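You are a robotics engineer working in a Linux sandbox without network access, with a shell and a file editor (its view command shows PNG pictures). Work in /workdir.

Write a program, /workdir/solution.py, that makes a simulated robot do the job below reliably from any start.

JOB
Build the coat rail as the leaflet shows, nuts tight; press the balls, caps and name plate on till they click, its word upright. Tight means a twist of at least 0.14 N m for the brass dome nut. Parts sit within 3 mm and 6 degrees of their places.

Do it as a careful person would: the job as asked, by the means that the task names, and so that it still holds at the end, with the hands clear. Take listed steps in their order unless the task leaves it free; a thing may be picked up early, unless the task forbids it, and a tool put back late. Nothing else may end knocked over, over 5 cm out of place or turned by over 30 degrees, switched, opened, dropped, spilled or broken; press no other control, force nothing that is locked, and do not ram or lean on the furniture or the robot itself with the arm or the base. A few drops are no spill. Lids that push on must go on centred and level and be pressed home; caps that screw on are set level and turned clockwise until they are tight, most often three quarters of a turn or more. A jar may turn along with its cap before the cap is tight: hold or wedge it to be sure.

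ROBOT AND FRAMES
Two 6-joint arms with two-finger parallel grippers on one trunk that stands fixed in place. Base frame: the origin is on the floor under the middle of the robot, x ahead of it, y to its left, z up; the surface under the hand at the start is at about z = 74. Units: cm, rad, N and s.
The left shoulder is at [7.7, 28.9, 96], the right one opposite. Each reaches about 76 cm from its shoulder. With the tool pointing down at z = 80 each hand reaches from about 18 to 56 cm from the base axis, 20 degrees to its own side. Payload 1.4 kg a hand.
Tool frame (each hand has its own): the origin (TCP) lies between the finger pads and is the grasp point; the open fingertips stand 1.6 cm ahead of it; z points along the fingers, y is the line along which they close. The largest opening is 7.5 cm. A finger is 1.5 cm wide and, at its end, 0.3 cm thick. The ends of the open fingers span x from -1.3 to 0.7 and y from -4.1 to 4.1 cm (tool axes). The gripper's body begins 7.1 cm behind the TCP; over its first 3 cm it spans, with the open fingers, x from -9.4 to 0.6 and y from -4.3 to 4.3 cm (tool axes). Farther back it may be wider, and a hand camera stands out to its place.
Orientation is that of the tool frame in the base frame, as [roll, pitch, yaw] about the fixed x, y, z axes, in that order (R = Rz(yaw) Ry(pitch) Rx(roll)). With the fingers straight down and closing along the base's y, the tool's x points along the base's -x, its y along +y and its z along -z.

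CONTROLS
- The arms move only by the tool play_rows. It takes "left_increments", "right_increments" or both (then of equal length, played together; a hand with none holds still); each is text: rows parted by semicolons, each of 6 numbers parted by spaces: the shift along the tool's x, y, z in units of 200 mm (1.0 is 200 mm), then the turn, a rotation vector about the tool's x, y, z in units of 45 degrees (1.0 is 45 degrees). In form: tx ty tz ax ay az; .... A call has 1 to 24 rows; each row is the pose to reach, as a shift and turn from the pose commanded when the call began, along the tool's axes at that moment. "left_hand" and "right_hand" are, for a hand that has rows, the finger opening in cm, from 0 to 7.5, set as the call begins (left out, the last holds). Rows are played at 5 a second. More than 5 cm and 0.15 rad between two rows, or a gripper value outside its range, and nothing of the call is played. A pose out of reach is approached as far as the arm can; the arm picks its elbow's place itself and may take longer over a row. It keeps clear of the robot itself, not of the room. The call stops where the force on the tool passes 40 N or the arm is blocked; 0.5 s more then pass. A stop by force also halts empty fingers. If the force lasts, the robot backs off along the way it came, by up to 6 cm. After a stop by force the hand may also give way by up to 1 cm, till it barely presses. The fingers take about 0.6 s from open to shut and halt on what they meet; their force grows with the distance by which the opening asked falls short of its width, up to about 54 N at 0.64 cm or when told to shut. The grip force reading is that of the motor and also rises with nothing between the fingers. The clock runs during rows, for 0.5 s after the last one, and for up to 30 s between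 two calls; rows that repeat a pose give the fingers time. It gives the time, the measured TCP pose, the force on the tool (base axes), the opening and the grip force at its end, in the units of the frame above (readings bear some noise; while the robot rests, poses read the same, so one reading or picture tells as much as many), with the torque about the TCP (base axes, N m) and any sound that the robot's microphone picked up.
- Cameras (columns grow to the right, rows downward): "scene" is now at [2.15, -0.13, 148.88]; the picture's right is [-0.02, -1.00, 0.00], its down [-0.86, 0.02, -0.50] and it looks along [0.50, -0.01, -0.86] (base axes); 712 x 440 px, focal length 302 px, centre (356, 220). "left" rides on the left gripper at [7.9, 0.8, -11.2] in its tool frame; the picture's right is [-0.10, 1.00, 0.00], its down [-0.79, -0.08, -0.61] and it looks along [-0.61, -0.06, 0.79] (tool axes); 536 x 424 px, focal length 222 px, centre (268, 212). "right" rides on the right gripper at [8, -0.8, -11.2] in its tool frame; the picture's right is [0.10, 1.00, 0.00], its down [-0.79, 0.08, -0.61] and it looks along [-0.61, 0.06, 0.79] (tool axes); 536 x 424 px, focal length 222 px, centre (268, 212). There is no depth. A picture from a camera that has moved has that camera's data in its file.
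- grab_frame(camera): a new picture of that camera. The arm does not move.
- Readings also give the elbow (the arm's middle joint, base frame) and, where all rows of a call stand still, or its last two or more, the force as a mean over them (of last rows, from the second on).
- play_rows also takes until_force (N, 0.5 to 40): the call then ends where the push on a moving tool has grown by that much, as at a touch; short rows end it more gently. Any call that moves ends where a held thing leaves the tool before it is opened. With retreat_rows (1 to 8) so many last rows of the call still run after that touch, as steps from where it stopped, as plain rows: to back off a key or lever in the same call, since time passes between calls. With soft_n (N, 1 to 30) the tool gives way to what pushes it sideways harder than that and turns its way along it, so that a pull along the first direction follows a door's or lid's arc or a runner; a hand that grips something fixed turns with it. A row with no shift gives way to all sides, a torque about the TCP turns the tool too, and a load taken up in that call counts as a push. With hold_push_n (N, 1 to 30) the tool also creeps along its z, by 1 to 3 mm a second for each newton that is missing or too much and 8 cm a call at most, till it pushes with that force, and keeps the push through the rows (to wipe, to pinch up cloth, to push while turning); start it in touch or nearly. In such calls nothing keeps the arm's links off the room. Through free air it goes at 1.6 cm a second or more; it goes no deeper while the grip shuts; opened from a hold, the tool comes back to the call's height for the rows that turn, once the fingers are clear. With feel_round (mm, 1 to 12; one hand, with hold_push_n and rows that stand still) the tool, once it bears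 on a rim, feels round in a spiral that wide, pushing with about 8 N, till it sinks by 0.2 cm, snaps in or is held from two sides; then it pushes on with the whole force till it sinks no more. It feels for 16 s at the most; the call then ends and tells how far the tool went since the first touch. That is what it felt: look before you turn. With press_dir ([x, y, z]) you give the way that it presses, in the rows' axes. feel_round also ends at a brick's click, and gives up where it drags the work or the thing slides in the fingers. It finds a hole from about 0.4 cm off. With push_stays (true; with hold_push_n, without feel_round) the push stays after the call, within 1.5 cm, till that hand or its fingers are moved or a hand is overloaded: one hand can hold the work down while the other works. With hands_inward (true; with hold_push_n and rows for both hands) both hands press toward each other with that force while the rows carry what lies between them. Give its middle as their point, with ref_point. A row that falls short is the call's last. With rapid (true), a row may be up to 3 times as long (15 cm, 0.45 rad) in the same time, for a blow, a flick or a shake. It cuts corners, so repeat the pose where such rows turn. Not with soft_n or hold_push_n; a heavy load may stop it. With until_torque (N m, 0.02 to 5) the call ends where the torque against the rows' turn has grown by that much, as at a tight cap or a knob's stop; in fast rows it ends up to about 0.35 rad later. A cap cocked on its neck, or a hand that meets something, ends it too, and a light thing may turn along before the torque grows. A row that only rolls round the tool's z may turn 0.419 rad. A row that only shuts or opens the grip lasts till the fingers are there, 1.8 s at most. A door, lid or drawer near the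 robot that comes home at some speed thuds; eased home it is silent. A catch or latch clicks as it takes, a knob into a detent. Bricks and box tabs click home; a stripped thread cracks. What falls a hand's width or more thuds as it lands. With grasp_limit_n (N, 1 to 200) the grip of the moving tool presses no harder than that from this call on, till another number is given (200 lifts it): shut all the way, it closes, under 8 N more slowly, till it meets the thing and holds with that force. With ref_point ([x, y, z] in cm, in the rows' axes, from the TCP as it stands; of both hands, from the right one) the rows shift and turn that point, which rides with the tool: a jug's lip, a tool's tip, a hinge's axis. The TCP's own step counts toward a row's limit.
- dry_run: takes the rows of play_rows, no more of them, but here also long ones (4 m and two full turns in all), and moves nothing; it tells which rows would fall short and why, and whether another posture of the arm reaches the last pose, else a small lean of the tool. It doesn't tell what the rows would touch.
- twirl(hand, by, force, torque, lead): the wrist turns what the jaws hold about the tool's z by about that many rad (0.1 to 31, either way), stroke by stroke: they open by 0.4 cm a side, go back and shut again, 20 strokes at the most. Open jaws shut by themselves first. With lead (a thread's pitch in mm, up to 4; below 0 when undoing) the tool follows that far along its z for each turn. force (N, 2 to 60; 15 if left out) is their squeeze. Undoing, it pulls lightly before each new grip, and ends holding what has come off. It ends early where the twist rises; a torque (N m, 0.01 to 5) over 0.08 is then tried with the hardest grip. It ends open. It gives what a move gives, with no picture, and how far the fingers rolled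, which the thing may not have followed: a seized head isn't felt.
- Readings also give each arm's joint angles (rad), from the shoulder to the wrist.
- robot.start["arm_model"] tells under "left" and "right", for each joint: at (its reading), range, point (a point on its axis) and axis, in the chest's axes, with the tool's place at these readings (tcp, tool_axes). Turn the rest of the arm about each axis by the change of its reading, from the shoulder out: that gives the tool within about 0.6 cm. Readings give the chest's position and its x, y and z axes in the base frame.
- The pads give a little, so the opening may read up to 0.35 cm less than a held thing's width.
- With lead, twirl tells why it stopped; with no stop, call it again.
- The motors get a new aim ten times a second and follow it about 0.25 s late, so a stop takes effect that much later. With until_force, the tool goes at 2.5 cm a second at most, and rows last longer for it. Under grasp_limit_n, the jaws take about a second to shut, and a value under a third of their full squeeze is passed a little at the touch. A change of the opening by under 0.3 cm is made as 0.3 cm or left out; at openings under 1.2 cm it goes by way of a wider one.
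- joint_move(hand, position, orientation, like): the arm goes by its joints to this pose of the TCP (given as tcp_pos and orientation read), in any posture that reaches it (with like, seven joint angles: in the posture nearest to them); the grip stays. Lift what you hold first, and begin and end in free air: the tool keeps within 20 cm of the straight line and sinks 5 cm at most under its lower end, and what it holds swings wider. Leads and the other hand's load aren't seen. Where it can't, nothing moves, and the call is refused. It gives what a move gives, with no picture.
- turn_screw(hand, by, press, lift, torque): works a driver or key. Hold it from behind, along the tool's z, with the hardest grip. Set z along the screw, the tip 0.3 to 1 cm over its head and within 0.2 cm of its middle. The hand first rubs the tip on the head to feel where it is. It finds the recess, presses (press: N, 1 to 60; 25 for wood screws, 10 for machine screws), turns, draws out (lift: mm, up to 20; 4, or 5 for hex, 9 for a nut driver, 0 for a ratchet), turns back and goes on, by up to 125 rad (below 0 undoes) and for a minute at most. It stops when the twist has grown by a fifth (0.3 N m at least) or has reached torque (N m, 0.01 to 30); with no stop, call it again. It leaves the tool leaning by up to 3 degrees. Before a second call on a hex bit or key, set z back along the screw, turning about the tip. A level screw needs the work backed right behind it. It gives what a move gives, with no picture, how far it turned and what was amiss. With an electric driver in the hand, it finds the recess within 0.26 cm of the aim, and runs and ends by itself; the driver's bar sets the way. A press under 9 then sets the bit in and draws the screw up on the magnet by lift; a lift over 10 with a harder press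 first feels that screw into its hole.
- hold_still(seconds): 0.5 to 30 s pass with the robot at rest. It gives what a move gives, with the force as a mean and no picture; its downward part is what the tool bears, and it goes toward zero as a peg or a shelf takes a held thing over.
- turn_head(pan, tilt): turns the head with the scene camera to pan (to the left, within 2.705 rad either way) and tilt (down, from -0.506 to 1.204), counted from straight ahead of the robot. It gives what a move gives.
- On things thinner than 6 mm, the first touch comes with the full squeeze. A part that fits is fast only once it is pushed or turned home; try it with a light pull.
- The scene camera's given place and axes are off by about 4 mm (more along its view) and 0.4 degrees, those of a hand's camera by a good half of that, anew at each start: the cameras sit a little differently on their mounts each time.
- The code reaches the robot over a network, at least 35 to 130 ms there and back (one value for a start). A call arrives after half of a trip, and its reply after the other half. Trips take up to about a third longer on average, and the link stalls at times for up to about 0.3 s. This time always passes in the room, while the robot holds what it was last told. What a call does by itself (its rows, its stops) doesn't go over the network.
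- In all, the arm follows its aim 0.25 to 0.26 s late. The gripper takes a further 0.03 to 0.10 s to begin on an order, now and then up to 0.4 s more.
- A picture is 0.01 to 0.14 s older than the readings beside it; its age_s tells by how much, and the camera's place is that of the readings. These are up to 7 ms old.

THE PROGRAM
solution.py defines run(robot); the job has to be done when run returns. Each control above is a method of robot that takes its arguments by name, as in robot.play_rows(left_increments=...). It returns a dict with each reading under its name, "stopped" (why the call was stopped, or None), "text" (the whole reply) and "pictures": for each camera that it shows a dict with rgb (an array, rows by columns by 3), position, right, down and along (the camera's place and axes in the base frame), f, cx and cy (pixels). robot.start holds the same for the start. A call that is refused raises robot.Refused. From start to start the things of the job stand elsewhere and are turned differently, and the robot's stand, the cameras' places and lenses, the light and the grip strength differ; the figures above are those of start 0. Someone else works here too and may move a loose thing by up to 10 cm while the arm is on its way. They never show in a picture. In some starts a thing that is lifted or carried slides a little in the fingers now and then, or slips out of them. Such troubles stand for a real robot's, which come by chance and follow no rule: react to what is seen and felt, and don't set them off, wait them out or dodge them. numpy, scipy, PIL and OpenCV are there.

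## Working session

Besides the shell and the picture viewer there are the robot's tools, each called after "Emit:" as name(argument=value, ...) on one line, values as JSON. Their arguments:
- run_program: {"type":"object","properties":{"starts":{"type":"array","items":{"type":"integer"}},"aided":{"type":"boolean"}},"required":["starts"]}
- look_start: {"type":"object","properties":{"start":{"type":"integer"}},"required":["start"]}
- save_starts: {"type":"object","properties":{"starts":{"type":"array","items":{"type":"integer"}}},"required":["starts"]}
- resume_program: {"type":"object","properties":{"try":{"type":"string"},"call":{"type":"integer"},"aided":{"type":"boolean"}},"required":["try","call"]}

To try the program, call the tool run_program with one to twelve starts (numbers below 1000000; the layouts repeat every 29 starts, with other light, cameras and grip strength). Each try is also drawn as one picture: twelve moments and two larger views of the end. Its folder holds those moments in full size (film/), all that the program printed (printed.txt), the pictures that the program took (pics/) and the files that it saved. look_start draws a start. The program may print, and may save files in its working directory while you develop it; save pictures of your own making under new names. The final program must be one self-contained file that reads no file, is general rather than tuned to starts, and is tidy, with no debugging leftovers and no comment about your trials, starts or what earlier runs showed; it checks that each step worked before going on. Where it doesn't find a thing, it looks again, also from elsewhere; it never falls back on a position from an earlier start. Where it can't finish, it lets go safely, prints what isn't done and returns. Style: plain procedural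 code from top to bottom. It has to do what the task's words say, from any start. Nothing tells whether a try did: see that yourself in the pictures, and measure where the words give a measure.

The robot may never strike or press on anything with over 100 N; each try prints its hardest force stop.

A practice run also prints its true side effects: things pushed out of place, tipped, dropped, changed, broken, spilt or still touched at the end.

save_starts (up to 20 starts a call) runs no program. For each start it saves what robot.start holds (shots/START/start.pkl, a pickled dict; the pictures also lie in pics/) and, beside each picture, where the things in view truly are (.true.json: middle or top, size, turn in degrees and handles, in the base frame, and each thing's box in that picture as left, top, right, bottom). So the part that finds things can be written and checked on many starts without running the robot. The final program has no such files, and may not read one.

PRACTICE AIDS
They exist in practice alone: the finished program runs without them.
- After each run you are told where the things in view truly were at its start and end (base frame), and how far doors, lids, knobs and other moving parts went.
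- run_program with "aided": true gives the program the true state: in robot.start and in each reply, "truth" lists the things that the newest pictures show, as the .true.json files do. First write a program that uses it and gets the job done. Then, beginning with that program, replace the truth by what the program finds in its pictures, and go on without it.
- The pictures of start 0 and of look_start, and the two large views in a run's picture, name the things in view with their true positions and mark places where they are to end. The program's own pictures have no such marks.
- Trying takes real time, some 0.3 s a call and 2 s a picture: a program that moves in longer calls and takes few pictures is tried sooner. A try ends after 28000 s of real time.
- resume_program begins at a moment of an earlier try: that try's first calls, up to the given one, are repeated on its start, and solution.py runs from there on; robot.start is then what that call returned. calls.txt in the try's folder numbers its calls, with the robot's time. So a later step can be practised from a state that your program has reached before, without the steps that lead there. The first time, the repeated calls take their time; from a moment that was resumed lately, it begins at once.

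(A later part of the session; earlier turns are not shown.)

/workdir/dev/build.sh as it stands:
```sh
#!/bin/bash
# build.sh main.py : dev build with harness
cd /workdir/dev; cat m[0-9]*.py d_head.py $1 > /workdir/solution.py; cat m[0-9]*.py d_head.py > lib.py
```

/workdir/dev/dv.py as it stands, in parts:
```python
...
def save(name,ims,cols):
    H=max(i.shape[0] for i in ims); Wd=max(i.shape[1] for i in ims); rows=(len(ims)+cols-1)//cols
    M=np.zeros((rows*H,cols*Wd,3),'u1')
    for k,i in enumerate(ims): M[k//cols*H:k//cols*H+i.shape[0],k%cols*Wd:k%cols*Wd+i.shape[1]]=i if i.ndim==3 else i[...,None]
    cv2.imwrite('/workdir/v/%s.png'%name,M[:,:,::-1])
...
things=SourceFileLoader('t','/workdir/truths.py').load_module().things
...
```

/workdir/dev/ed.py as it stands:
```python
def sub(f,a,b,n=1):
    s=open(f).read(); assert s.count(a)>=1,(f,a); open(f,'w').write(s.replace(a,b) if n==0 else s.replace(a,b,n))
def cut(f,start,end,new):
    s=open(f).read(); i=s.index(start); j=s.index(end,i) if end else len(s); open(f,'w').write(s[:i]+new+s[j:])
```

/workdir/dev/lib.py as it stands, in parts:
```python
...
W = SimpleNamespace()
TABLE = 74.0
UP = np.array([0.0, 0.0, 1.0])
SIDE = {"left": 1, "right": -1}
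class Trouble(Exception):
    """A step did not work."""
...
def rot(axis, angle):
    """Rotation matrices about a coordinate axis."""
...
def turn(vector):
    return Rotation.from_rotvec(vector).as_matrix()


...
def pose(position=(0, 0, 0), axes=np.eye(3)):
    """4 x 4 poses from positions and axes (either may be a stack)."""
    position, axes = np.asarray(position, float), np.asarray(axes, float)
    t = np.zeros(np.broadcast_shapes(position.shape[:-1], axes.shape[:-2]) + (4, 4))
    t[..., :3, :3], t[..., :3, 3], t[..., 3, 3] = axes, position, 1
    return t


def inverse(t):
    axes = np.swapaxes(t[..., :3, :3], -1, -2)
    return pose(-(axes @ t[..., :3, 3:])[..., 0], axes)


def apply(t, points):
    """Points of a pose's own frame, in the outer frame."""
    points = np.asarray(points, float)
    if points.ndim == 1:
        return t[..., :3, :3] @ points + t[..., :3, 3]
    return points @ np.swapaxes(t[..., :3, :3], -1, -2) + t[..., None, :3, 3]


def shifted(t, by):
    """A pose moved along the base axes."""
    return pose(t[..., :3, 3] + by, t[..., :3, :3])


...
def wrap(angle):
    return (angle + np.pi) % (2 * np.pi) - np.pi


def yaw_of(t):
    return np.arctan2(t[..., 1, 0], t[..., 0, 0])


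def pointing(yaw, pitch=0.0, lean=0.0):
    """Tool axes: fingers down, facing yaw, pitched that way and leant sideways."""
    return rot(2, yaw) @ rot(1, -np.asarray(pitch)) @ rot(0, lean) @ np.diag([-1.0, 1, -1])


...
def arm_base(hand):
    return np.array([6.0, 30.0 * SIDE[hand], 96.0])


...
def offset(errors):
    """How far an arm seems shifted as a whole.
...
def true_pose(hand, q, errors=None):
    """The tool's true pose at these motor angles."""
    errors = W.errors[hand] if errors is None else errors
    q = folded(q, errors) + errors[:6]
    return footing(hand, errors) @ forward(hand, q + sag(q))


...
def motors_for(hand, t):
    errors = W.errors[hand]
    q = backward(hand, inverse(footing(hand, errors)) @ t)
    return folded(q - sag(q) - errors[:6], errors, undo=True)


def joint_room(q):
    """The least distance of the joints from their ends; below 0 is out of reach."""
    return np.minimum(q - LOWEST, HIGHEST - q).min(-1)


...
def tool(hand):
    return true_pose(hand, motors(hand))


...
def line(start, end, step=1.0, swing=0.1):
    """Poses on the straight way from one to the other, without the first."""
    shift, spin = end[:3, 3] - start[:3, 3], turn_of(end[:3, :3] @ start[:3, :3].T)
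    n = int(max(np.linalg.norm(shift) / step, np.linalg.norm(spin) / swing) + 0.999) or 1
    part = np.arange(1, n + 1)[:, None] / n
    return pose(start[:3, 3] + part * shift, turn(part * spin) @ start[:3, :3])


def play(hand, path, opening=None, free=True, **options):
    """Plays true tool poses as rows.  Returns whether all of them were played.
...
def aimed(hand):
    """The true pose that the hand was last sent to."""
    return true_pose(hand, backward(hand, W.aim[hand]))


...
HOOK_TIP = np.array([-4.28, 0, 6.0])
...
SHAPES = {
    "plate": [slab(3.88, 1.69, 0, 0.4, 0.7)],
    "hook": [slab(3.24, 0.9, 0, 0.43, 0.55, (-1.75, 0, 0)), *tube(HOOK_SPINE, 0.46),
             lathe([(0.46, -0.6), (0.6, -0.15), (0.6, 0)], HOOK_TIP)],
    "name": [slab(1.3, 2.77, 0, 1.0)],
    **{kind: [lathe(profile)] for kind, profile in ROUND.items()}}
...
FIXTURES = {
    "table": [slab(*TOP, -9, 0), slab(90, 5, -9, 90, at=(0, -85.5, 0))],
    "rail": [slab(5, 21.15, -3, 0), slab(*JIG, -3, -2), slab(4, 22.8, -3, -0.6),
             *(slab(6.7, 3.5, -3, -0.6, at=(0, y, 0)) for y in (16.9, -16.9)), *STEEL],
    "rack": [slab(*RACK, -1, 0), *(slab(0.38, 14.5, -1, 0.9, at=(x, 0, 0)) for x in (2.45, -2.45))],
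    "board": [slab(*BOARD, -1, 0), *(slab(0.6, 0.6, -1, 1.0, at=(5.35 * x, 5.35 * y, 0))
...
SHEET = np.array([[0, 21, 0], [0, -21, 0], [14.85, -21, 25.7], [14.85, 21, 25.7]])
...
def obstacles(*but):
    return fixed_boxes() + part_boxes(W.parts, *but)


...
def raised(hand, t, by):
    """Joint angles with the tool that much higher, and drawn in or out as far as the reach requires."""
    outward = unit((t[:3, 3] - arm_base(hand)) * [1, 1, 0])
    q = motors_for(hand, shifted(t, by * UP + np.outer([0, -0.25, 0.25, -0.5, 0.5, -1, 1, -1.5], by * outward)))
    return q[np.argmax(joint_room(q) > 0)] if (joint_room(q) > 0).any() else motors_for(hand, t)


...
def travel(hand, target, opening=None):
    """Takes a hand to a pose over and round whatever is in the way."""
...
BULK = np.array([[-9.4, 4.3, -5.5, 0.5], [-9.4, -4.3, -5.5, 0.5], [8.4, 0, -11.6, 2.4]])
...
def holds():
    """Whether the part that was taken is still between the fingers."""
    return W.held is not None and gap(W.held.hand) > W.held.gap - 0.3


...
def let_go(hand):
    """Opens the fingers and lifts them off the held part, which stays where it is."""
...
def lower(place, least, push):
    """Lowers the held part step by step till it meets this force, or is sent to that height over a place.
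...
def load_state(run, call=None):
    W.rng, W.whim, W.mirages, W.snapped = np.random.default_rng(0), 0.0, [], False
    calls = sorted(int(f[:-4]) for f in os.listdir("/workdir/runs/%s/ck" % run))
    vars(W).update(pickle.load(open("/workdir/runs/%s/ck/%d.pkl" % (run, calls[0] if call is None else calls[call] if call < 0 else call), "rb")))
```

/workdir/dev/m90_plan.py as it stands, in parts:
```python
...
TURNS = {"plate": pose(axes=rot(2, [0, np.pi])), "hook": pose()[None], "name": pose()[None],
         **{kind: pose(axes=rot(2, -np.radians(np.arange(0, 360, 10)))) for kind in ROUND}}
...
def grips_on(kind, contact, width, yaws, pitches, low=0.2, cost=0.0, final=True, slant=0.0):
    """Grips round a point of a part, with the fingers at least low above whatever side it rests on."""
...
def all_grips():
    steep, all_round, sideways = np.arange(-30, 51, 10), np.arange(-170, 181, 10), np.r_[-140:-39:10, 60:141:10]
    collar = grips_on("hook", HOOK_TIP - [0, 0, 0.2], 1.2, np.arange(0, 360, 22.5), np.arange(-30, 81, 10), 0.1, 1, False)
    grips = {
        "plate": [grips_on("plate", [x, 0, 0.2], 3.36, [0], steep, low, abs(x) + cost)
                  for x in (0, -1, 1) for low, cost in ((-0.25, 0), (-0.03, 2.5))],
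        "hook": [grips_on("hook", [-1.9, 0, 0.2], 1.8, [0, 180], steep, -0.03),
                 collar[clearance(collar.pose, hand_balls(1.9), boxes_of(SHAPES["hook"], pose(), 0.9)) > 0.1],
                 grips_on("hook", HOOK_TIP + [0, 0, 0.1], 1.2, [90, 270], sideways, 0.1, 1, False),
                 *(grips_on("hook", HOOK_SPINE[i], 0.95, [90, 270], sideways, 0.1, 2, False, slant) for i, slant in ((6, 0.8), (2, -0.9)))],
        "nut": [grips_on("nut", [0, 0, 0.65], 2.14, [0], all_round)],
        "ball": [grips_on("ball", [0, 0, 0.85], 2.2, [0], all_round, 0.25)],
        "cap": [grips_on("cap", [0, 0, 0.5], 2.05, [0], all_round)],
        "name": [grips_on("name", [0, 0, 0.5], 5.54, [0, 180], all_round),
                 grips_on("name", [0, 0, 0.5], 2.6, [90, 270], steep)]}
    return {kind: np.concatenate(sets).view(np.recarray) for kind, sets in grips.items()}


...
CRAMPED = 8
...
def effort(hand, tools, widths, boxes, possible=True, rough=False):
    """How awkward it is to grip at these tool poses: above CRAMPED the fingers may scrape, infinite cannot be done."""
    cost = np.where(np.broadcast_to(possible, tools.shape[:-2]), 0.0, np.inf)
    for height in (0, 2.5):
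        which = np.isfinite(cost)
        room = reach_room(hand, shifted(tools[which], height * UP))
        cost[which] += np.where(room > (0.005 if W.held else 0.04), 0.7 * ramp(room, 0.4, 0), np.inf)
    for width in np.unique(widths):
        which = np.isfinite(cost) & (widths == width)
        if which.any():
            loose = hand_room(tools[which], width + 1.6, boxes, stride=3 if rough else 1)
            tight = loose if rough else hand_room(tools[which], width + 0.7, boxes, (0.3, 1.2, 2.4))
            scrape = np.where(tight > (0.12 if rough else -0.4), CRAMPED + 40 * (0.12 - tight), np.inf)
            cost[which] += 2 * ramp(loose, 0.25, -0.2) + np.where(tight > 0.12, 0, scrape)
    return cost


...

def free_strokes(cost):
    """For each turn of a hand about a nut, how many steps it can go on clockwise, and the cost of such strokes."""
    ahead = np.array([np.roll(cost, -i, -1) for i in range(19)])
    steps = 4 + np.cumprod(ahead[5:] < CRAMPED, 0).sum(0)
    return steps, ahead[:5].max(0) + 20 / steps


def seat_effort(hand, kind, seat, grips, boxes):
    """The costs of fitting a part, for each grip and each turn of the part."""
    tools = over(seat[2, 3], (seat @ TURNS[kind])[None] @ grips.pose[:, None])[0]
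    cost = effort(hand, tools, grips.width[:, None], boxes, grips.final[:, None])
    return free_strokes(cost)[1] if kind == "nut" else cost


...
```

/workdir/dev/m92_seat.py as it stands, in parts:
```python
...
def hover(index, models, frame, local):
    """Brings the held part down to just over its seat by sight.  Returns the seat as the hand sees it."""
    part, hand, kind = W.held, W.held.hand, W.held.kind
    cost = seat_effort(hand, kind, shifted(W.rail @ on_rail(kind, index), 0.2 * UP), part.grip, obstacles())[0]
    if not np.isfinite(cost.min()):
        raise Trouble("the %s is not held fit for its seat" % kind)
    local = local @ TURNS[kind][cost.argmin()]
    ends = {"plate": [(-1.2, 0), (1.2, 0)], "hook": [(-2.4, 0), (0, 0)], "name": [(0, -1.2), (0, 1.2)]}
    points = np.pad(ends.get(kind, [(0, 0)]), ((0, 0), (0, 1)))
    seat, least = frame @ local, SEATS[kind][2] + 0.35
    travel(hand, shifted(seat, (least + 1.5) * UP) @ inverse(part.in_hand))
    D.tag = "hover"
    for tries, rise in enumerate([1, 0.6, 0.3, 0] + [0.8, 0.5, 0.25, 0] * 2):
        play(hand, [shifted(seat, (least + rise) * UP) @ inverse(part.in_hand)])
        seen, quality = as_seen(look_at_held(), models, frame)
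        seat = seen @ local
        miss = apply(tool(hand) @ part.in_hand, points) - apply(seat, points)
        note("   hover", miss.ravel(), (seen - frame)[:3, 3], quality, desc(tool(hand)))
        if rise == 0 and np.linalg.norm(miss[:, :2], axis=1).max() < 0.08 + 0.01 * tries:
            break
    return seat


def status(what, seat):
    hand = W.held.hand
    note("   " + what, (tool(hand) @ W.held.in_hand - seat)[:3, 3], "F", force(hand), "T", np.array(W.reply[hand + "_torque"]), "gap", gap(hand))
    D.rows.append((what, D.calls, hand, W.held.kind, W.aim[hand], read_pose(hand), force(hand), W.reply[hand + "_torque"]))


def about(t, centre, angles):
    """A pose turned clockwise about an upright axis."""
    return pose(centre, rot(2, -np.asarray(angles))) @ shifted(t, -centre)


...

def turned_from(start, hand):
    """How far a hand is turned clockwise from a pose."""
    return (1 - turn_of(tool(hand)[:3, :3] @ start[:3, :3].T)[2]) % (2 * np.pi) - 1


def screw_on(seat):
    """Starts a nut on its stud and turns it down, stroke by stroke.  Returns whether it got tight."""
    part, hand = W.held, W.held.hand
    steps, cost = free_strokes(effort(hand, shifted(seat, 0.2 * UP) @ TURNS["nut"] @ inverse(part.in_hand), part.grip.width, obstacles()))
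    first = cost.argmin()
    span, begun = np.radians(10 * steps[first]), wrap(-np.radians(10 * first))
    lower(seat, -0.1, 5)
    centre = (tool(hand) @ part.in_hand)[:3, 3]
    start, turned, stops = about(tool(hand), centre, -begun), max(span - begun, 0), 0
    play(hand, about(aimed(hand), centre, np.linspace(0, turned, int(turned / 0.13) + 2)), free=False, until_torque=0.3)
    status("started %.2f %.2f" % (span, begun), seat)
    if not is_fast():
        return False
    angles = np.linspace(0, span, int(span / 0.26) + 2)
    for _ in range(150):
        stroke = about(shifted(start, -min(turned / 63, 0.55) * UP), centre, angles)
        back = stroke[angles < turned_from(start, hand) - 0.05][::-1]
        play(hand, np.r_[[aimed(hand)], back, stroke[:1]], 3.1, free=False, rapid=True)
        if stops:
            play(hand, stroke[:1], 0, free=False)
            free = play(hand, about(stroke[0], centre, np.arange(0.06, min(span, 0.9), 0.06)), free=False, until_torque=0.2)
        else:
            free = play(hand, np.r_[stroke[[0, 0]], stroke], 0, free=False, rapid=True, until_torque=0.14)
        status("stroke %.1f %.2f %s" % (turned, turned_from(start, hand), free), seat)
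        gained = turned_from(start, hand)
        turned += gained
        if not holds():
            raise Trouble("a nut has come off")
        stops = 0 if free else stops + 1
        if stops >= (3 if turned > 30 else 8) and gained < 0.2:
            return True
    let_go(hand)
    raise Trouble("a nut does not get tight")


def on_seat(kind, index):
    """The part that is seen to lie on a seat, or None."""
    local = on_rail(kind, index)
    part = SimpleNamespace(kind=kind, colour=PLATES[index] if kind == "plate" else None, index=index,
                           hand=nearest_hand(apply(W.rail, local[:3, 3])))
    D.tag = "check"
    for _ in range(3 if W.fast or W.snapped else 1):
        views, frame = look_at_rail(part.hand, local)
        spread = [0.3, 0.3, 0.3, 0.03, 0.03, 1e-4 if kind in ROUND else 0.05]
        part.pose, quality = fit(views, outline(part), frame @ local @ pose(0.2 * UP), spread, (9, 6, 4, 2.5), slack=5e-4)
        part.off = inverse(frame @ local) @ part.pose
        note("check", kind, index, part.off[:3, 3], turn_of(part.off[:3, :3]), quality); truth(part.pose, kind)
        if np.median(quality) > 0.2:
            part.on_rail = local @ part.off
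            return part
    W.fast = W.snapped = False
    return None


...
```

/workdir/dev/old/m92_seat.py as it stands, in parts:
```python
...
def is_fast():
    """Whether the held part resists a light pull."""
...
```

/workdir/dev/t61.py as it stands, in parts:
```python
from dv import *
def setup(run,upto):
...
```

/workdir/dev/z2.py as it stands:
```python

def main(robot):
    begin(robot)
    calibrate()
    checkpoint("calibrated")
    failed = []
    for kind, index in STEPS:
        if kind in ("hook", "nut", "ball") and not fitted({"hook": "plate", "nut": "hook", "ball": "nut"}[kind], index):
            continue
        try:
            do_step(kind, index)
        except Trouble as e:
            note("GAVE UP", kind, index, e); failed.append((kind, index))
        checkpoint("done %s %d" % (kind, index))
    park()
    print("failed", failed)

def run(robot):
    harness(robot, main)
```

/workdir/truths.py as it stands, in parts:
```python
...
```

```bash
cd /workdir/dev; export OMP_NUM_THREADS=1 OPENBLAS_NUM_THREADS=1; python t61.py; cat t47.py; python - <<'E'
from dv import *
import glob
for s in range(29):
    T=things(s)
    r=[a for a in T if 'rail' in a['name']]
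    print(s,[(a['name'][:8],np.round(a['centre'],0).tolist(),round(a['yaw'])) for a in r][:1],end='; ')
E
```

```text
034_start9 1 [61.3, 75.8]
25 .................................................................................
30 ................................+LLLLL...........................................
35 .....................xxxxxxxxxxxx++LLLLLLLLLLL++xx...............................
40 .................xxxxxxxxxxxxxxxxxx++LLLLLLL++xxxxxxxx...........................
45 ..............xxxxxxxxxxxxxxxxxxxxxx++LLLLL++xxxxxxxxxxx.........................
50 .............+xxxxxxxxxxxxxxxxxxxxxxx+++++++xxxxxxxxxxxxxx.......................
55 ............xxxxxxxxxxxxxxxxxxxxxxxxx+LLLLL+xxxxxxxxxxxxxxx......................
60 ...........xxxxxxxxxxxxxxxxxxxxxxxxxxxxxxxxxxxxxxxxxxxxxxxxx.....................
034_start9 2 [65.5, 68.6]
25 .................................................................................
30 .................................................................................
35 .................................................................................
40 ...........................xxxxxxxx..............................................
45 ...................xxxxxxxxxxxxxxxxx++LLLLL......................................
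50 ...............xxxxxxxxxxxxxxxxxxxxxx+++++++xxxxxxxxxxxxxxxxx....................
55 .............xxxxxxxxxxxxxxxxxxxxxxxx+LBBBB+xxxxxxxxxxxxxxxxxxxxx................
60 ...........xxxxxxxxxxxxxxxxxxxxxxxxxxxxxxxxxxxxxxxxxxxxxxxxxxxxxxxxx.............
034_start9 3 [69.1, 65.0]
25 .................................................................................
30 .................................................................................
35 .................................................................................
40 .........................................RRR++xxxxxxxxxxxxx......................
45 ...................................x++RRRRR++xxxxxxxxxxxxxxxxxxx.................
50 ........................xxxxxxxxxxxxx+++++++xxxxxxxxxxxxxxxxxxxxxxx..............
55 .................xxxxxxxxxxxxxxxxxxxx+BBRRR+xxxxxxxxxxxxxxxxxxxxx++++............
60 ..............xxxxxxxxxxxxxxxxxxxxxxx+++B+++xxxxxxxxxxxxxxxxxxxxx++++++..........
034_start20 2 [63.7, 71.1]
25 .................................................................................
30 .................................................................................
35 ..........................xxxxxxx++LLLL..........................................
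40 ..................xxxxxxxxxxxxxxxxx++LLLLLLL++x..................................
45 ...............xxxxxxxxxxxxxxxxxxxxx++LLLLL++xxxxx...............................
50 .............xxxxxxxxxxxxxxxxxxxxxxxx+++++++xxxxxxxxx............................
55 ...........xxxxxxxxxxxxxxxxxxxxxxxxxx+LLLLL+xxxxxxxxxxxxxxx......................
60 ..........xxxxxxxxxxxxxxxxxxxxxxxxxxxxxxxxxxxxxxxxxxxxxxxxxxxxxx.................
034_start20 3 [66.8, 67.1]
25 .................................................................................
30 .................................................................................
35 .................................................................................
40 .................................................................................
45 ....................xxxxxxxxxxxxxxxx++LL...++xxxxxxxxxxxxxxx.....................
50 ................xxxxxxxxxxxxxxxxxxxxx+++++++xxxxxxxxxxxxxxxxxxxxx................
55 .............xxxxxxxxxxxxxxxxxxxxxxxx+BBBBB+xxxxxxxxxxxxxxxxxxxxx+++.............
60 ...........xxxxxxxxxxxxxxxxxxxxxxxxxx+++B+++xxxxxxxxxxxxxxxxxxxxxxxxx+...........
034_start10 3 [62.2, 62.7]
25 .................................................................................
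30 .................................................................................
35 ................xxxxxxxxxxxxxxxxx++LLLLLLBRRRR++xxxxxxxxxxxxxxxx.................
40 ............xxxxxxxxxxxxxxxxxxxxxxx++BBBBBBB++xxxxxxxxxxxxxxxxxxxxxxx............
45 .........++++xxxxxxxxxxxxxxxxxxxxxxx++BBBBB++xxxxxxxxxxxxxxxxxxxxxxx++++.........
50 .......+++++++xxxxxxxxxxxxxxxxxxxxxxx+++++++xxxxxxxxxxxxxxxxxxxxxxx+++++++.......
55 ......xxxxxxxxxxxxxxxxxxxxxxxxxxxxxxx+BBBBB+xxxxxxxxxxxxxxxxxxxxx++++++++++......
60 .....xxxxxxxxxxxxxxxxxxxxxxxxxxxxxxxx+++B+++xxxxxxxxxxxxxxxxxxxxx++++xxxxx++.....
from dv import *
import glob
def simulate(p,seat,n=8):
    txt=''
    for k in range(n):
        w=plan(p,seat,SIDE)
        if w is None: return False,txt+' FAIL(%.0f,%.0f T%.0f Y%.0f)'%(*p.pose[:2,3],np.degrees(np.arccos(min(p.pose[2,2],1))),np.degrees(yaw_of(p.pose)))
        txt+=w.hand[0].upper()+{1.2:'c',.95:'n'}.get(w.grip.width[0],'')
        if w.places is None: return True,txt+'%d'%np.round(np.degrees(np.arctan2(-w.grip.pose[0,2,0],-w.grip.pose[0,2,2])))+'(%.1f)'%w.cost
        tools,c,_=put_effort(w.hand,w.places,w.grip,obstacles(p)); c=c[:,0]+w.onward
        if not np.isfinite(c.min()): return False,txt+' NOPUT'
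        P=w.places[c.argmin()]; kind=p.kind; ax=P[:3,2]*[1,1,abs(P[2,2])>.5] if kind in ROUND else None
        if kind in ROUND and abs(P[2,2])>.5: ax=ax*UP+1e-9
        p.pose=resting(kind,tilted(kind,np.zeros(3),ax)[:3,:3],apply(P,MIDDLE[kind])*[1,1,0]+TABLE*UP) if kind in ROUND else P
    return False,txt+' LOOP'
if __name__=='__main__':
  print(len(GRIPS['hook']))
  for run,call in (('029_start23',421),('029_start28',None)):
    load_state(run,call); W.whim=0; W.held=None; rng=np.random.default_rng(1); base=[p for p in W.parts]
    for i in range(12):
        while True:
            c=np.array([rng.uniform(24,62),rng.uniform(-40,75),TABLE])
            t=resting('hook',rot(2,rng.uniform(0,6.3))@RESTS['hook'][rng.integers(1,3)],c)
            W.parts=base
            if np.linalg.norm((c-arm_base(nearest_hand(c)))[:2])<62 and clearance(pose(.3*UP),part_balls('hook',t),obstacles())>0.1: break
        p=SimpleNamespace(kind='hook',colour=None,pose=t); W.parts=base+[p]; t0=time.time()
        print(c[:2].round(),'r%.0f'%np.linalg.norm((c-arm_base(nearest_hand(c)))[:2]),simulate(p,W.rail@on_rail('hook',3))[1],'%.0fs'%(time.time()-t0),flush=True)
0 []; 1 []; 2 []; 3 []; 4 []; 5 []; 6 []; 7 []; 8 []; 9 []; 10 []; 11 []; 12 []; 13 []; 14 []; 15 []; 16 []; 17 []; 18 []; 19 []; 20 []; 21 []; 22 []; 23 []; 24 []; 25 []; 26 []; 27 []; 28 []; 
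```

```bash
cd /workdir/dev; export OMP_NUM_THREADS=1 OPENBLAS_NUM_THREADS=1; ./build.sh z2.py; time python t14.py 9,10,20,1,8,16; cat t62.py
```

```text
9 rail 64,10 plate3:R50(3.7) hook3: FAIL(57,-66 T95 Y0) nut0:L30(6.3) nut1: FAIL(42,-16 T0 Y0) nut2: FAIL(66,-29 T0 Y0) nut3:[aside cap] FAIL(75,-32 T0 Y0) name0: FAIL(46,-14 T0 Y96) 1s
10 rail 59,15 plate2:[aside ball]L30(0.2) hook1: FAIL(82,49 T1 Y43) nut0:L20(3.9) nut1:RL20(4.1) nut2:RL30(6.1) nut3: FAIL(42,-33 T0 Y0) name0: FAIL(44,-4 T0 Y120) 4s
20 rail 64,15 plate3:L50(3.9) nut0:L30(5.6) nut1:L30(35.0) nut2: FAIL(47,-31 T0 Y0) nut3: FAIL(51,-34 T0 Y0) ball1: FAIL(75,-16 T0 Y0) name0: FAIL(76,16 T0 Y-28) 1s
1 rail 54,20 nut0:L20(3.4) nut2:L20(3.4) nut3:L30(5.2) name0: FAIL(66,2 T0 Y14) 2s
8 rail 49,30 name0: FAIL(69,3 T0 Y168) 4s
16 rail 49,25 plate2:[aside nut]L0(0.1) 3s
from t61 import *
for run in ('034_start9','034_start10','034_start20','034_start1'):
    setup(run,('name',0)); seat=W.rail@on_rail('name',0); B=obstacles()
    print(run,[round(float(np.linalg.norm((seat[:3,3]-arm_base(h))[:2])),1) for h in SIDE])
    for yaw,w in ((0,5.54),(90,2.6),(-90,2.6)):
        P=np.arange(-40,61,5); t=over(seat[2,3]+.2,seat@pose([0,0,.5],pointing(np.radians(yaw),np.radians(P)))@pose(-PAD))[0]
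        r=[reach_room(h,t)>.02 for h in SIDE]
        for op in (w,w+.4):
            room=np.array([clearance(shifted(t,h*UP),hand_balls(op),B) for h in (0,1,2,3,4)]).min(0)
            print(yaw,op,' '.join('%d%s:%.2f'%(p,'B' if a and b else 'L' if a else 'R',c) for p,a,b,c in zip(P,*r,room) if a or b))
real	0m15.613s
user	0m15.327s
sys	0m0.243s
```

```bash
cd /workdir/dev; export OMP_NUM_THREADS=1 OPENBLAS_NUM_THREADS=1; cat > t63.py <<'E'
from dv import *
import glob
def draw(run,s,fn=None,extra=()):
    S=5; im=np.full((110*S,170*S,3),255,np.uint8)
    P=lambda p:(np.stack([(100-p[...,1])*S,(110-p[...,0])*S],-1)).astype(np.int32)
    def poly(pts,c,f=False):
        h=cv2.convexHull(P(pts))
        cv2.fillPoly(im,[h],c) if f else cv2.polylines(im,[h],True,c,1)
    for n,sh in FIXTURES.items():
        for pc in sh: poly(apply(getattr(W,n),pc),(120,80,30))
    poly(apply(W.leaflet,SHEET),(0,0,0))
    for h in SIDE:
        for r in (60,66,70,75): cv2.circle(im,P(arm_base(h)).tolist(),r*S,(200,200,255),1)
    for p in W.parts:
        for pc in SHAPES[p.kind]: poly(apply(p.pose,pc),dict(hook=(0,0,0),nut=(200,160,0),ball=(150,150,150),cap=(200,80,0),name=(0,150,200),plate=(0,200,0))[p.kind],True)
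    for a in things(s):
        if any(k in a['name'] for k in('hook','nut','ball','name')): cv2.circle(im,P(np.array(a['centre'])).tolist(),3,(255,0,0),-1)
    cv2.putText(im,str(s),(10,30),0,1,(0,0,0),2)
    return im
if __name__=='__main__':
    ims=[]
    for s in (9,10,20,8):
        load_state('034_start%d'%s,-1); ims.append(draw(None,s))
        print(s,[(a['name'][:5],np.round(a['centre'],1).tolist(),round(a['yaw'])) for a in things(s) if min(np.hypot(a['centre'][0]-6,a['centre'][1]-y) for y in(30,-30))>63 and any(k in a['name'] for k in('hook','nut','ball','name','cap'))], [offset(W.errors[h]).round(1) for h in SIDE])
    save('a',ims,2)
E
python t63.py
```

```text
9 [('swan ', [79.7, 41.4, 77.3], 12), ('swan ', [73.5, 42.2, 77.3], 16), ('brass', [75.1, -31.7, 74.9], 73)] [array([ 0.1, -0.2, -0.3]), array([ 0.5,  0.4, -0.1])]
10 [('swan ', [80.1, 47.1, 77.3], -48), ('brass', [70.2, -22.1, 74.9], -1)] [array([ 0.7, -0.2, -0.2]), array([ 0.9,  0. , -0.1])]
20 [('swan ', [68.4, 43.3, 77.3], -66), ('white', [69.9, -34.2, 75.0], 80), ('white', [75.2, -15.7, 75.0], 144)] [array([ 0.8, -0.4, -0.1]), array([ 1. ,  0.2, -0.5])]
8 [] [array([-0.4, -0.2, -0.1]), array([ 0.7,  0. , -0.1])]
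```

View /workdir/v/a.png

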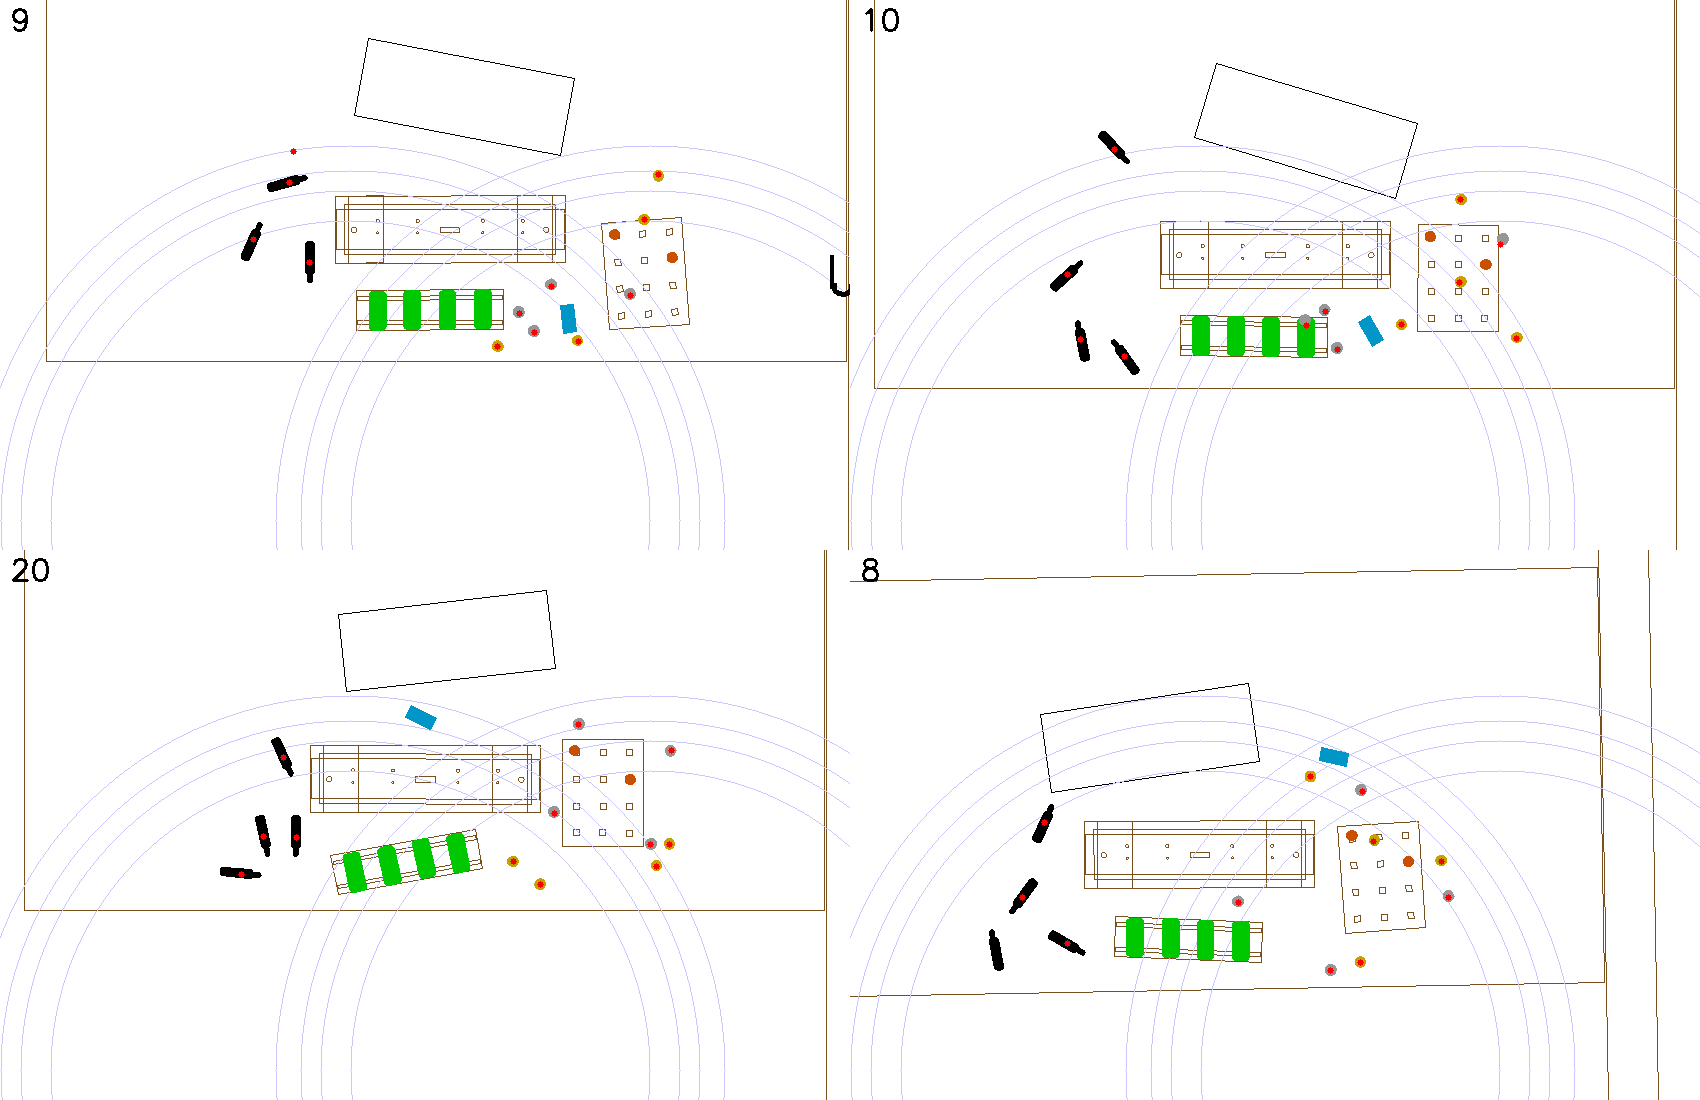

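```bash
cd /workdir/dev; export OMP_NUM_THREADS=1 OPENBLAS_NUM_THREADS=1; cat > t64.py <<'E'
from dv import *
rng=np.random.default_rng(0)
for s in (9,10):
  load_state('034_start%d'%s,-1); n=60000
  axes=pointing(rng.uniform(-.5,.5,n),rng.uniform(.7,1.7,n))@rot(2,rng.uniform(-1.9,1.9,n))
  tilt=np.abs(axes[:,2,1]); pt=np.array([-.1,0,1.2])
  for z in (75,76.5,78,79,80,80.4):
    best=np.zeros(n); room0=np.zeros(n)
    for r in np.arange(66,80,.25):
        t=pose(arm_base('left')*[1,1,0]+[r,0,z],axes)@pose(-pt)
        ok=(joint_room(motors_for('left',t))>.02)&((apply(t,BULK[:,:3])[...,2]-BULK[:,3]).min(-1)>TABLE)
        best[ok]=r
    out=[]
    for m in (.03,.1,.2,.35,.5,.7,1):
        i=np.argmax(best*(tilt<m)); a=axes[i]; out.append('%.2f: %.1f(p%.0f y%.0f)'%(m,best[i],np.degrees(np.arccos(-a[2,2])),np.degrees(np.arctan2(a[1,2],a[0,2]))))
    print(s,z,' '.join(out))
E
python t64.py; grep -h "blocked\|out of reach" /workdir/runs/03[234]*/log.txt | cut -c1-260 | head
```

```text
9 75 0.03: 69.8(p51 y6) 0.10: 69.8(p50 y1) 0.20: 70.2(p52 y2) 0.35: 70.8(p53 y1) 0.50: 72.0(p56 y12) 0.70: 73.5(p61 y-16) 1.00: 75.8(p74 y-21)
9 76.5 0.03: 71.5(p56 y-1) 0.10: 71.5(p57 y-9) 0.20: 71.8(p57 y4) 0.35: 72.5(p59 y-1) 0.50: 73.2(p61 y-15) 0.70: 75.0(p67 y-10) 1.00: 76.2(p77 y15)
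9 78 0.03: 73.0(p62 y-9) 0.10: 73.2(p62 y3) 0.20: 73.2(p62 y3) 0.35: 74.0(p64 y-5) 0.50: 74.8(p67 y12) 0.70: 75.8(p72 y-14) 1.00: 76.5(p83 y18)
9 79 0.03: 74.2(p66 y-5) 0.10: 74.2(p66 y2) 0.20: 74.2(p66 y4) 0.35: 74.8(p68 y-3) 0.50: 75.5(p70 y-9) 0.70: 76.2(p74 y13) 1.00: 76.8(p83 y18)
9 80 0.03: 75.0(p70 y-1) 0.10: 75.0(p70 y-1) 0.20: 75.2(p70 y-0) 0.35: 75.5(p71 y-5) 0.50: 76.0(p74 y8) 0.70: 76.8(p78 y-12) 1.00: 77.0(p83 y18)
9 80.4 0.03: 75.2(p71 y2) 0.10: 75.5(p72 y-0) 0.20: 75.5(p72 y-3) 0.35: 75.8(p73 y0) 0.50: 76.2(p75 y-11) 0.70: 77.0(p81 y-9) 1.00: 77.2(p79 y-14)
10 75 0.03: 70.2(p51 y2) 0.10: 70.2(p51 y-3) 0.20: 70.5(p51 y2) 0.35: 71.2(p53 y2) 0.50: 72.2(p56 y-17) 0.70: 74.2(p62 y-8) 1.00: 76.2(p74 y-17)
10 76.5 0.03: 72.0(p56 y5) 0.10: 72.2(p57 y-0) 0.20: 72.2(p57 y-4) 0.35: 72.8(p58 y-3) 0.50: 73.8(p61 y6) 0.70: 75.2(p66 y-14) 1.00: 76.8(p76 y13)
10 78 0.03: 73.5(p62 y-8) 0.10: 73.5(p62 y-8) 0.20: 73.8(p62 y-5) 0.35: 74.2(p64 y-7) 0.50: 75.0(p66 y7) 0.70: 76.2(p72 y9) 1.00: 77.0(p81 y-11)
10 79 0.03: 74.5(p66 y-2) 0.10: 74.8(p66 y0) 0.20: 74.8(p66 y-4) 0.35: 75.2(p68 y12) 0.50: 75.8(p70 y3) 0.70: 76.8(p75 y-14) 1.00: 77.2(p81 y-11)
10 80 0.03: 75.5(p70 y4) 0.10: 75.5(p69 y0) 0.20: 75.8(p70 y2) 0.35: 76.0(p72 y4) 0.50: 76.5(p74 y-5) 0.70: 77.2(p79 y12) 1.00: 77.5(p81 y-11)
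10 80.4 0.03: 75.8(p70 y0) 0.10: 75.8(p71 y-3) 0.20: 75.8(p71 y-5) 0.35: 76.2(p73 y2) 0.50: 76.8(p76 y12) 0.70: 77.2(p79 y12) 1.00: 77.5(p81 y-11)
[152 210]    >> play_rows {} ['left hand out of reach, approached as far as the arm can: row 2 (row 2: joint 4 at its end (1 is at the shoulder); short by 0.7 cm and 0.035 rad)']
[241 294]    >> play_rows {} ['left hand out of reach, approached as far as the arm can: row 2 (row 2: joint 4 at its end (1 is at the shoulder); short by 0.7 cm and 0.035 rad)']
[242 295]    >> play_rows {} ['left hand out of reach, approached as far as the arm can: row 1 (row 1: joint 4 at its end (1 is at the shoulder); short by 0.9 cm and 0.017 rad)']
[326 376]    >> play_rows {} ['left hand out of reach, approached as far as the arm can: row 2 (row 2: joint 4 at its end (1 is at the shoulder); short by 0.8 cm and 0.035 rad)']
[327 377]    >> play_rows {} ['left hand out of reach, approached as far as the arm can: row 1 (row 1: joint 4 at its end (1 is at the shoulder); short by 1.0 cm and 0.017 rad)']
[113 179]    >> play_rows {} ['left hand out of reach, approached as far as the arm can: row 2 (row 2: joint 4 at its end (1 is at the shoulder); short by 0.7 cm and 0.035 rad)']
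[114 180]    >> play_rows {} ['left hand out of reach, approached as far as the arm can: row 1 (row 1: joint 4 at its end (1 is at the shoulder); short by 0.9 cm and 0.017 rad)']
[115 181]    >> play_rows {} ['left hand out of reach, approached as far as the arm can: row 1 (row 1: joint 4 at its end (1 is at the shoulder); short by 1.2 cm and 0.0 rad)']
[116 182]    >> play_rows {} ['left hand out of reach, approached as far as the arm can: row 1 (row 1: joint 4 at its end (1 is at the shoulder); short by 1.0 cm and 0.017 rad)']
[117 182]    >> play_rows {} ['left hand out of reach, approached as far as the arm can: row 1 (row 1: joint 4 at its end (1 is at the shoulder); short by 1.0 cm and 0.017 rad)']
```

```bash
cd /workdir; grep -h " plan " runs/029*/log.txt runs/032*/log.txt | awk '{print int($6/2)*2, $5}' | sort -n | uniq -c; grep -h "cannot be gripped" runs/029*/log.txt runs/032*/log.txt | cut -d' ' -f3- | sort | uniq -c; cat dev/ed.py; grep -n "def level_grid" -A6 dev/m*.py; grep -n "def ramp" -A3 dev/m*.py; cat dev/x12.py
```

```text
    403 0 direct
     35 2 direct
     75 2 staged
      9 4 direct
     72 4 staged
      1 6 direct
     26 6 staged
     21 8 staged
      4 10 staged
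      3 12 staged
      1 14 direct
      1 20 direct
      1 24 staged
      2 26 staged
      1 28 staged
      1 34 staged
      1 GAVE UP ball 0 a ball cannot be gripped
      2 GAVE UP hook 3 a hook cannot be gripped
      3 GAVE UP name 0 a name cannot be gripped
      1 GAVE UP nut 2 a nut cannot be gripped
      1 GAVE UP nut 3 a nut cannot be gripped
      6 TROUBLE a ball cannot be gripped
     14 TROUBLE a hook cannot be gripped
     22 TROUBLE a name cannot be gripped
     14 TROUBLE a nut cannot be gripped
def sub(f,a,b,n=1):
    s=open(f).read(); assert s.count(a)>=1,(f,a); open(f,'w').write(s.replace(a,b) if n==0 else s.replace(a,b,n))
def cut(f,start,end,new):
    s=open(f).read(); i=s.index(start); j=s.index(end,i) if end else len(s); open(f,'w').write(s[:i]+new+s[j:])
dev/m2_vision.py:57:def level_grid(frame, half_x, half_y, step):
dev/m2_vision.py-58-    """Points of a frame's xy plane, with x along the rows and y along the columns."""
dev/m2_vision.py-59-    x, y = np.meshgrid(np.arange(-half_x, half_x + step / 2, step),
dev/m2_vision.py-60-                       np.arange(-half_y, half_y + step / 2, step), indexing="ij")
dev/m2_vision.py-61-    return frame[:3, 3] + x[..., None] * frame[:3, 0] + y[..., None] * frame[:3, 1]
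dev/m2_vision.py-62-
dev/m2_vision.py-63-
dev/m4_colour.py:9:def ramp(x, low, high):
dev/m4_colour.py-10-    return np.clip((x - low) / (high - low), 0, 1)
dev/m4_colour.py-11-
dev/m4_colour.py-12-

def main(robot):
    begin(robot)
    calibrate()
    checkpoint("calibrated")
    for part in list(W.parts):
        c = middle_of(part); hand = nearest_hand(c)
        if np.linalg.norm((c - arm_base(hand))[:2]) > 63:
            try:
                examine(part, hand)
            except Trouble as e:
                note("TROUBLE", e)
    checkpoint("examined")

def run(robot):
    harness(robot, main)
```

```bash
cd /workdir/dev; export OMP_NUM_THREADS=1 OPENBLAS_NUM_THREADS=1; cp -r /workdir/dev/m[0-9]*.py old/ ; python - <<'E'
from ed import *
f='m90_plan.py'
sub(f,'''    collar = grips_on("hook", HOOK_TIP - [0, 0, 0.2], 1.2, np.arange(0, 360, 22.5), np.arange(-30, 81, 10), 0.1, 1, False)
''','''    collar = np.r_[grips_on("hook", HOOK_TIP - [0, 0, 0.2], 1.2, np.arange(0, 360, 22.5), np.arange(-30, 61, 10), 0.1, 1, False),
                   grips_on("hook", HOOK_TIP - [0, 0, 0.1], 1.2, np.arange(0, 360, 10), [66, 70], 0.1, 1.5, False)].view(np.recarray)
    collar.pose[collar.cost > 1.9] @= pose([0, 0, -0.2])
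''')
sub(f,'''(0.12 if rough else -0.4)''','''(0.12 if rough else -0.6)''')
cut(f,'def free_strokes','def seat_effort','''def free_strokes(cost):
    """For each turn of a hand about a nut, how many steps it can go on clockwise, and the cost of such strokes.

    No steps at all is the last resort: the fingers straddle the hook and have a few degrees of play."""
    ahead = np.array([np.roll(cost, -i, -1) for i in range(19)])
    steps = np.cumprod(ahead < CRAMPED, 0).sum(0) - 1
    wide = np.where(steps > 2, ahead[:4].max(0) + 20 / np.maximum(steps, 1), np.inf)
    straddling = np.where(np.arange(36) == 0, 10 + cost / 4, np.inf)
    return np.where(wide < straddling, steps, 0), np.minimum(wide, straddling)


''')
f='m92_seat.py'
sub(f,'''    travel(hand, shifted(seat, (least + 1.5) * UP) @ inverse(part.in_hand))
''','''    above = shifted(seat, (least + 1.5) * UP) @ inverse(part.in_hand)
    travel(hand, true_pose(hand, raised(hand, above, 2.2)))
    play(hand, line(aimed(hand), above, 0.6))
''')
cut(f,'def screw_on','def on_seat','''def screw_on(seat):
    """Starts a nut on its stud and turns it down, stroke by stroke.  Returns whether it got tight."""
    part, hand = W.held, W.held.hand
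    turns = pose(seat[:3, 3] + 0.2 * UP, W.rail[:3, :3]) @ TURNS["nut"]
    steps, cost = free_strokes(effort(hand, turns @ inverse(part.in_hand), part.grip.width, obstacles()))
    first = cost.argmin()
    span, ahead = (np.radians(10 * steps[first]), 0) if steps[first] else (2 * STRADDLE, STRADDLE)
    lower(seat, -0.1, 5)
    begun = wrap(yaw_of(turns[first]) + ahead - np.arctan2(-tool(hand)[0, 1], tool(hand)[1, 1]))
    centre = (tool(hand) @ part.in_hand)[:3, 3]
    start, turned, stops = about(tool(hand), centre, -begun), 0, 0
    if begun < 0.3:
        play(hand, [about(aimed(hand), centre, -begun)], free=False)
        begun = 0
    play(hand, about(aimed(hand), centre, np.linspace(0, max(span - begun, 0), int(span / 0.13) + 2)), free=False, until_torque=0.3)
    status("started %.2f %.2f %.2f" % (span, begun, turned_from(start, hand)), seat)
    if not is_fast():
        return False
    angles = np.linspace(0, span, int(span / 0.26) + 2)
    while turned < 80:
        stroke = about(shifted(start, -min(turned / 63, 0.55) * UP), centre, angles)
        back = stroke[angles < turned_from(start, hand) - 0.05][::-1]
        play(hand, np.r_[[aimed(hand)], back, stroke[:1]], 3.1, free=False, rapid=True)
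        opened = turned_from(start, hand)
        if stops:
            play(hand, stroke[:1], 0, free=False)
            slowly = np.arange(0, min(0.65 * span, 0.9), min(0.1 * span, 0.06))
            free = play(hand, about(stroke[0], centre, slowly[1:]), free=False, until_torque=0.2)
        else:
            free = play(hand, np.r_[stroke[[0, 0]], stroke], 0, free=False, rapid=True, until_torque=0.14)
        status("stroke %.1f %.2f %.2f %s" % (turned, opened, turned_from(start, hand), free), seat)
        gained = turned_from(start, hand) - opened
        turned += max(gained, 0.1)
        if not holds():
            raise Trouble("a nut has come off")
        stops = 0 if free else stops + 1
        if stops >= (3 if turned > 30 else 8) and gained < 0.2:
            return True
    let_go(hand)
    raise Trouble("a nut does not get tight")


''')
sub(f,'''def turned_from''','''# How far to either side fingers that straddle a hook can turn.
STRADDLE = 0.115


def turned_from''')
E
./build.sh z2.py; python t14.py 9,10,20,1,8,16,13,6,4,12,3,5
```

```text
9 rail 64,10 plate3:R50(3.7) hook3: FAIL(57,-66 T95 Y0) nut0:L30(6.3) nut1:L40(10.2) nut2:RL50(10.3) nut3:[aside cap]R50(36.5) name0: FAIL(46,-14 T0 Y96) 2s
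10 rail 59,15 plate2:[aside ball]L30(0.2) nut0:L20(3.9) nut1:RL20(4.1) nut2:RL30(6.1) nut3:R40(10.3) name0: FAIL(44,-4 T0 Y120) 3s
20 rail 64,15 plate3:L50(3.9) nut0:L30(5.6) nut1:L30(7.5) nut2:RL40(10.3) nut3:R50(10.5) ball1: FAIL(75,-16 T0 Y0) name0: FAIL(76,16 T0 Y-28) 1s
1 rail 54,20 nut0:L20(3.4) nut2:L20(3.4) nut3:L30(5.2) name0: FAIL(66,2 T0 Y14) 2s
8 rail 49,30 name0: FAIL(69,3 T0 Y168) 3s
16 rail 49,25 plate2:[aside nut]L0(0.1) 2s
13 rail 49,20 nut3:L20(3.8) name0:none 2s
6 rail 49,30 ball2: FAIL(61,-14 T41 Y66) 2s
4 rail 54,25 nut0:L10(3.1) nut3:L30(5.9) name0:none 1s
12 rail 49,30 name0:none 2s
3 rail 49,25 nut1:L20(3.4) nut3:RL20(3.5) name0:none 2s
5 rail 44,15 nut3:R20(4.6) name0:none 4s
```

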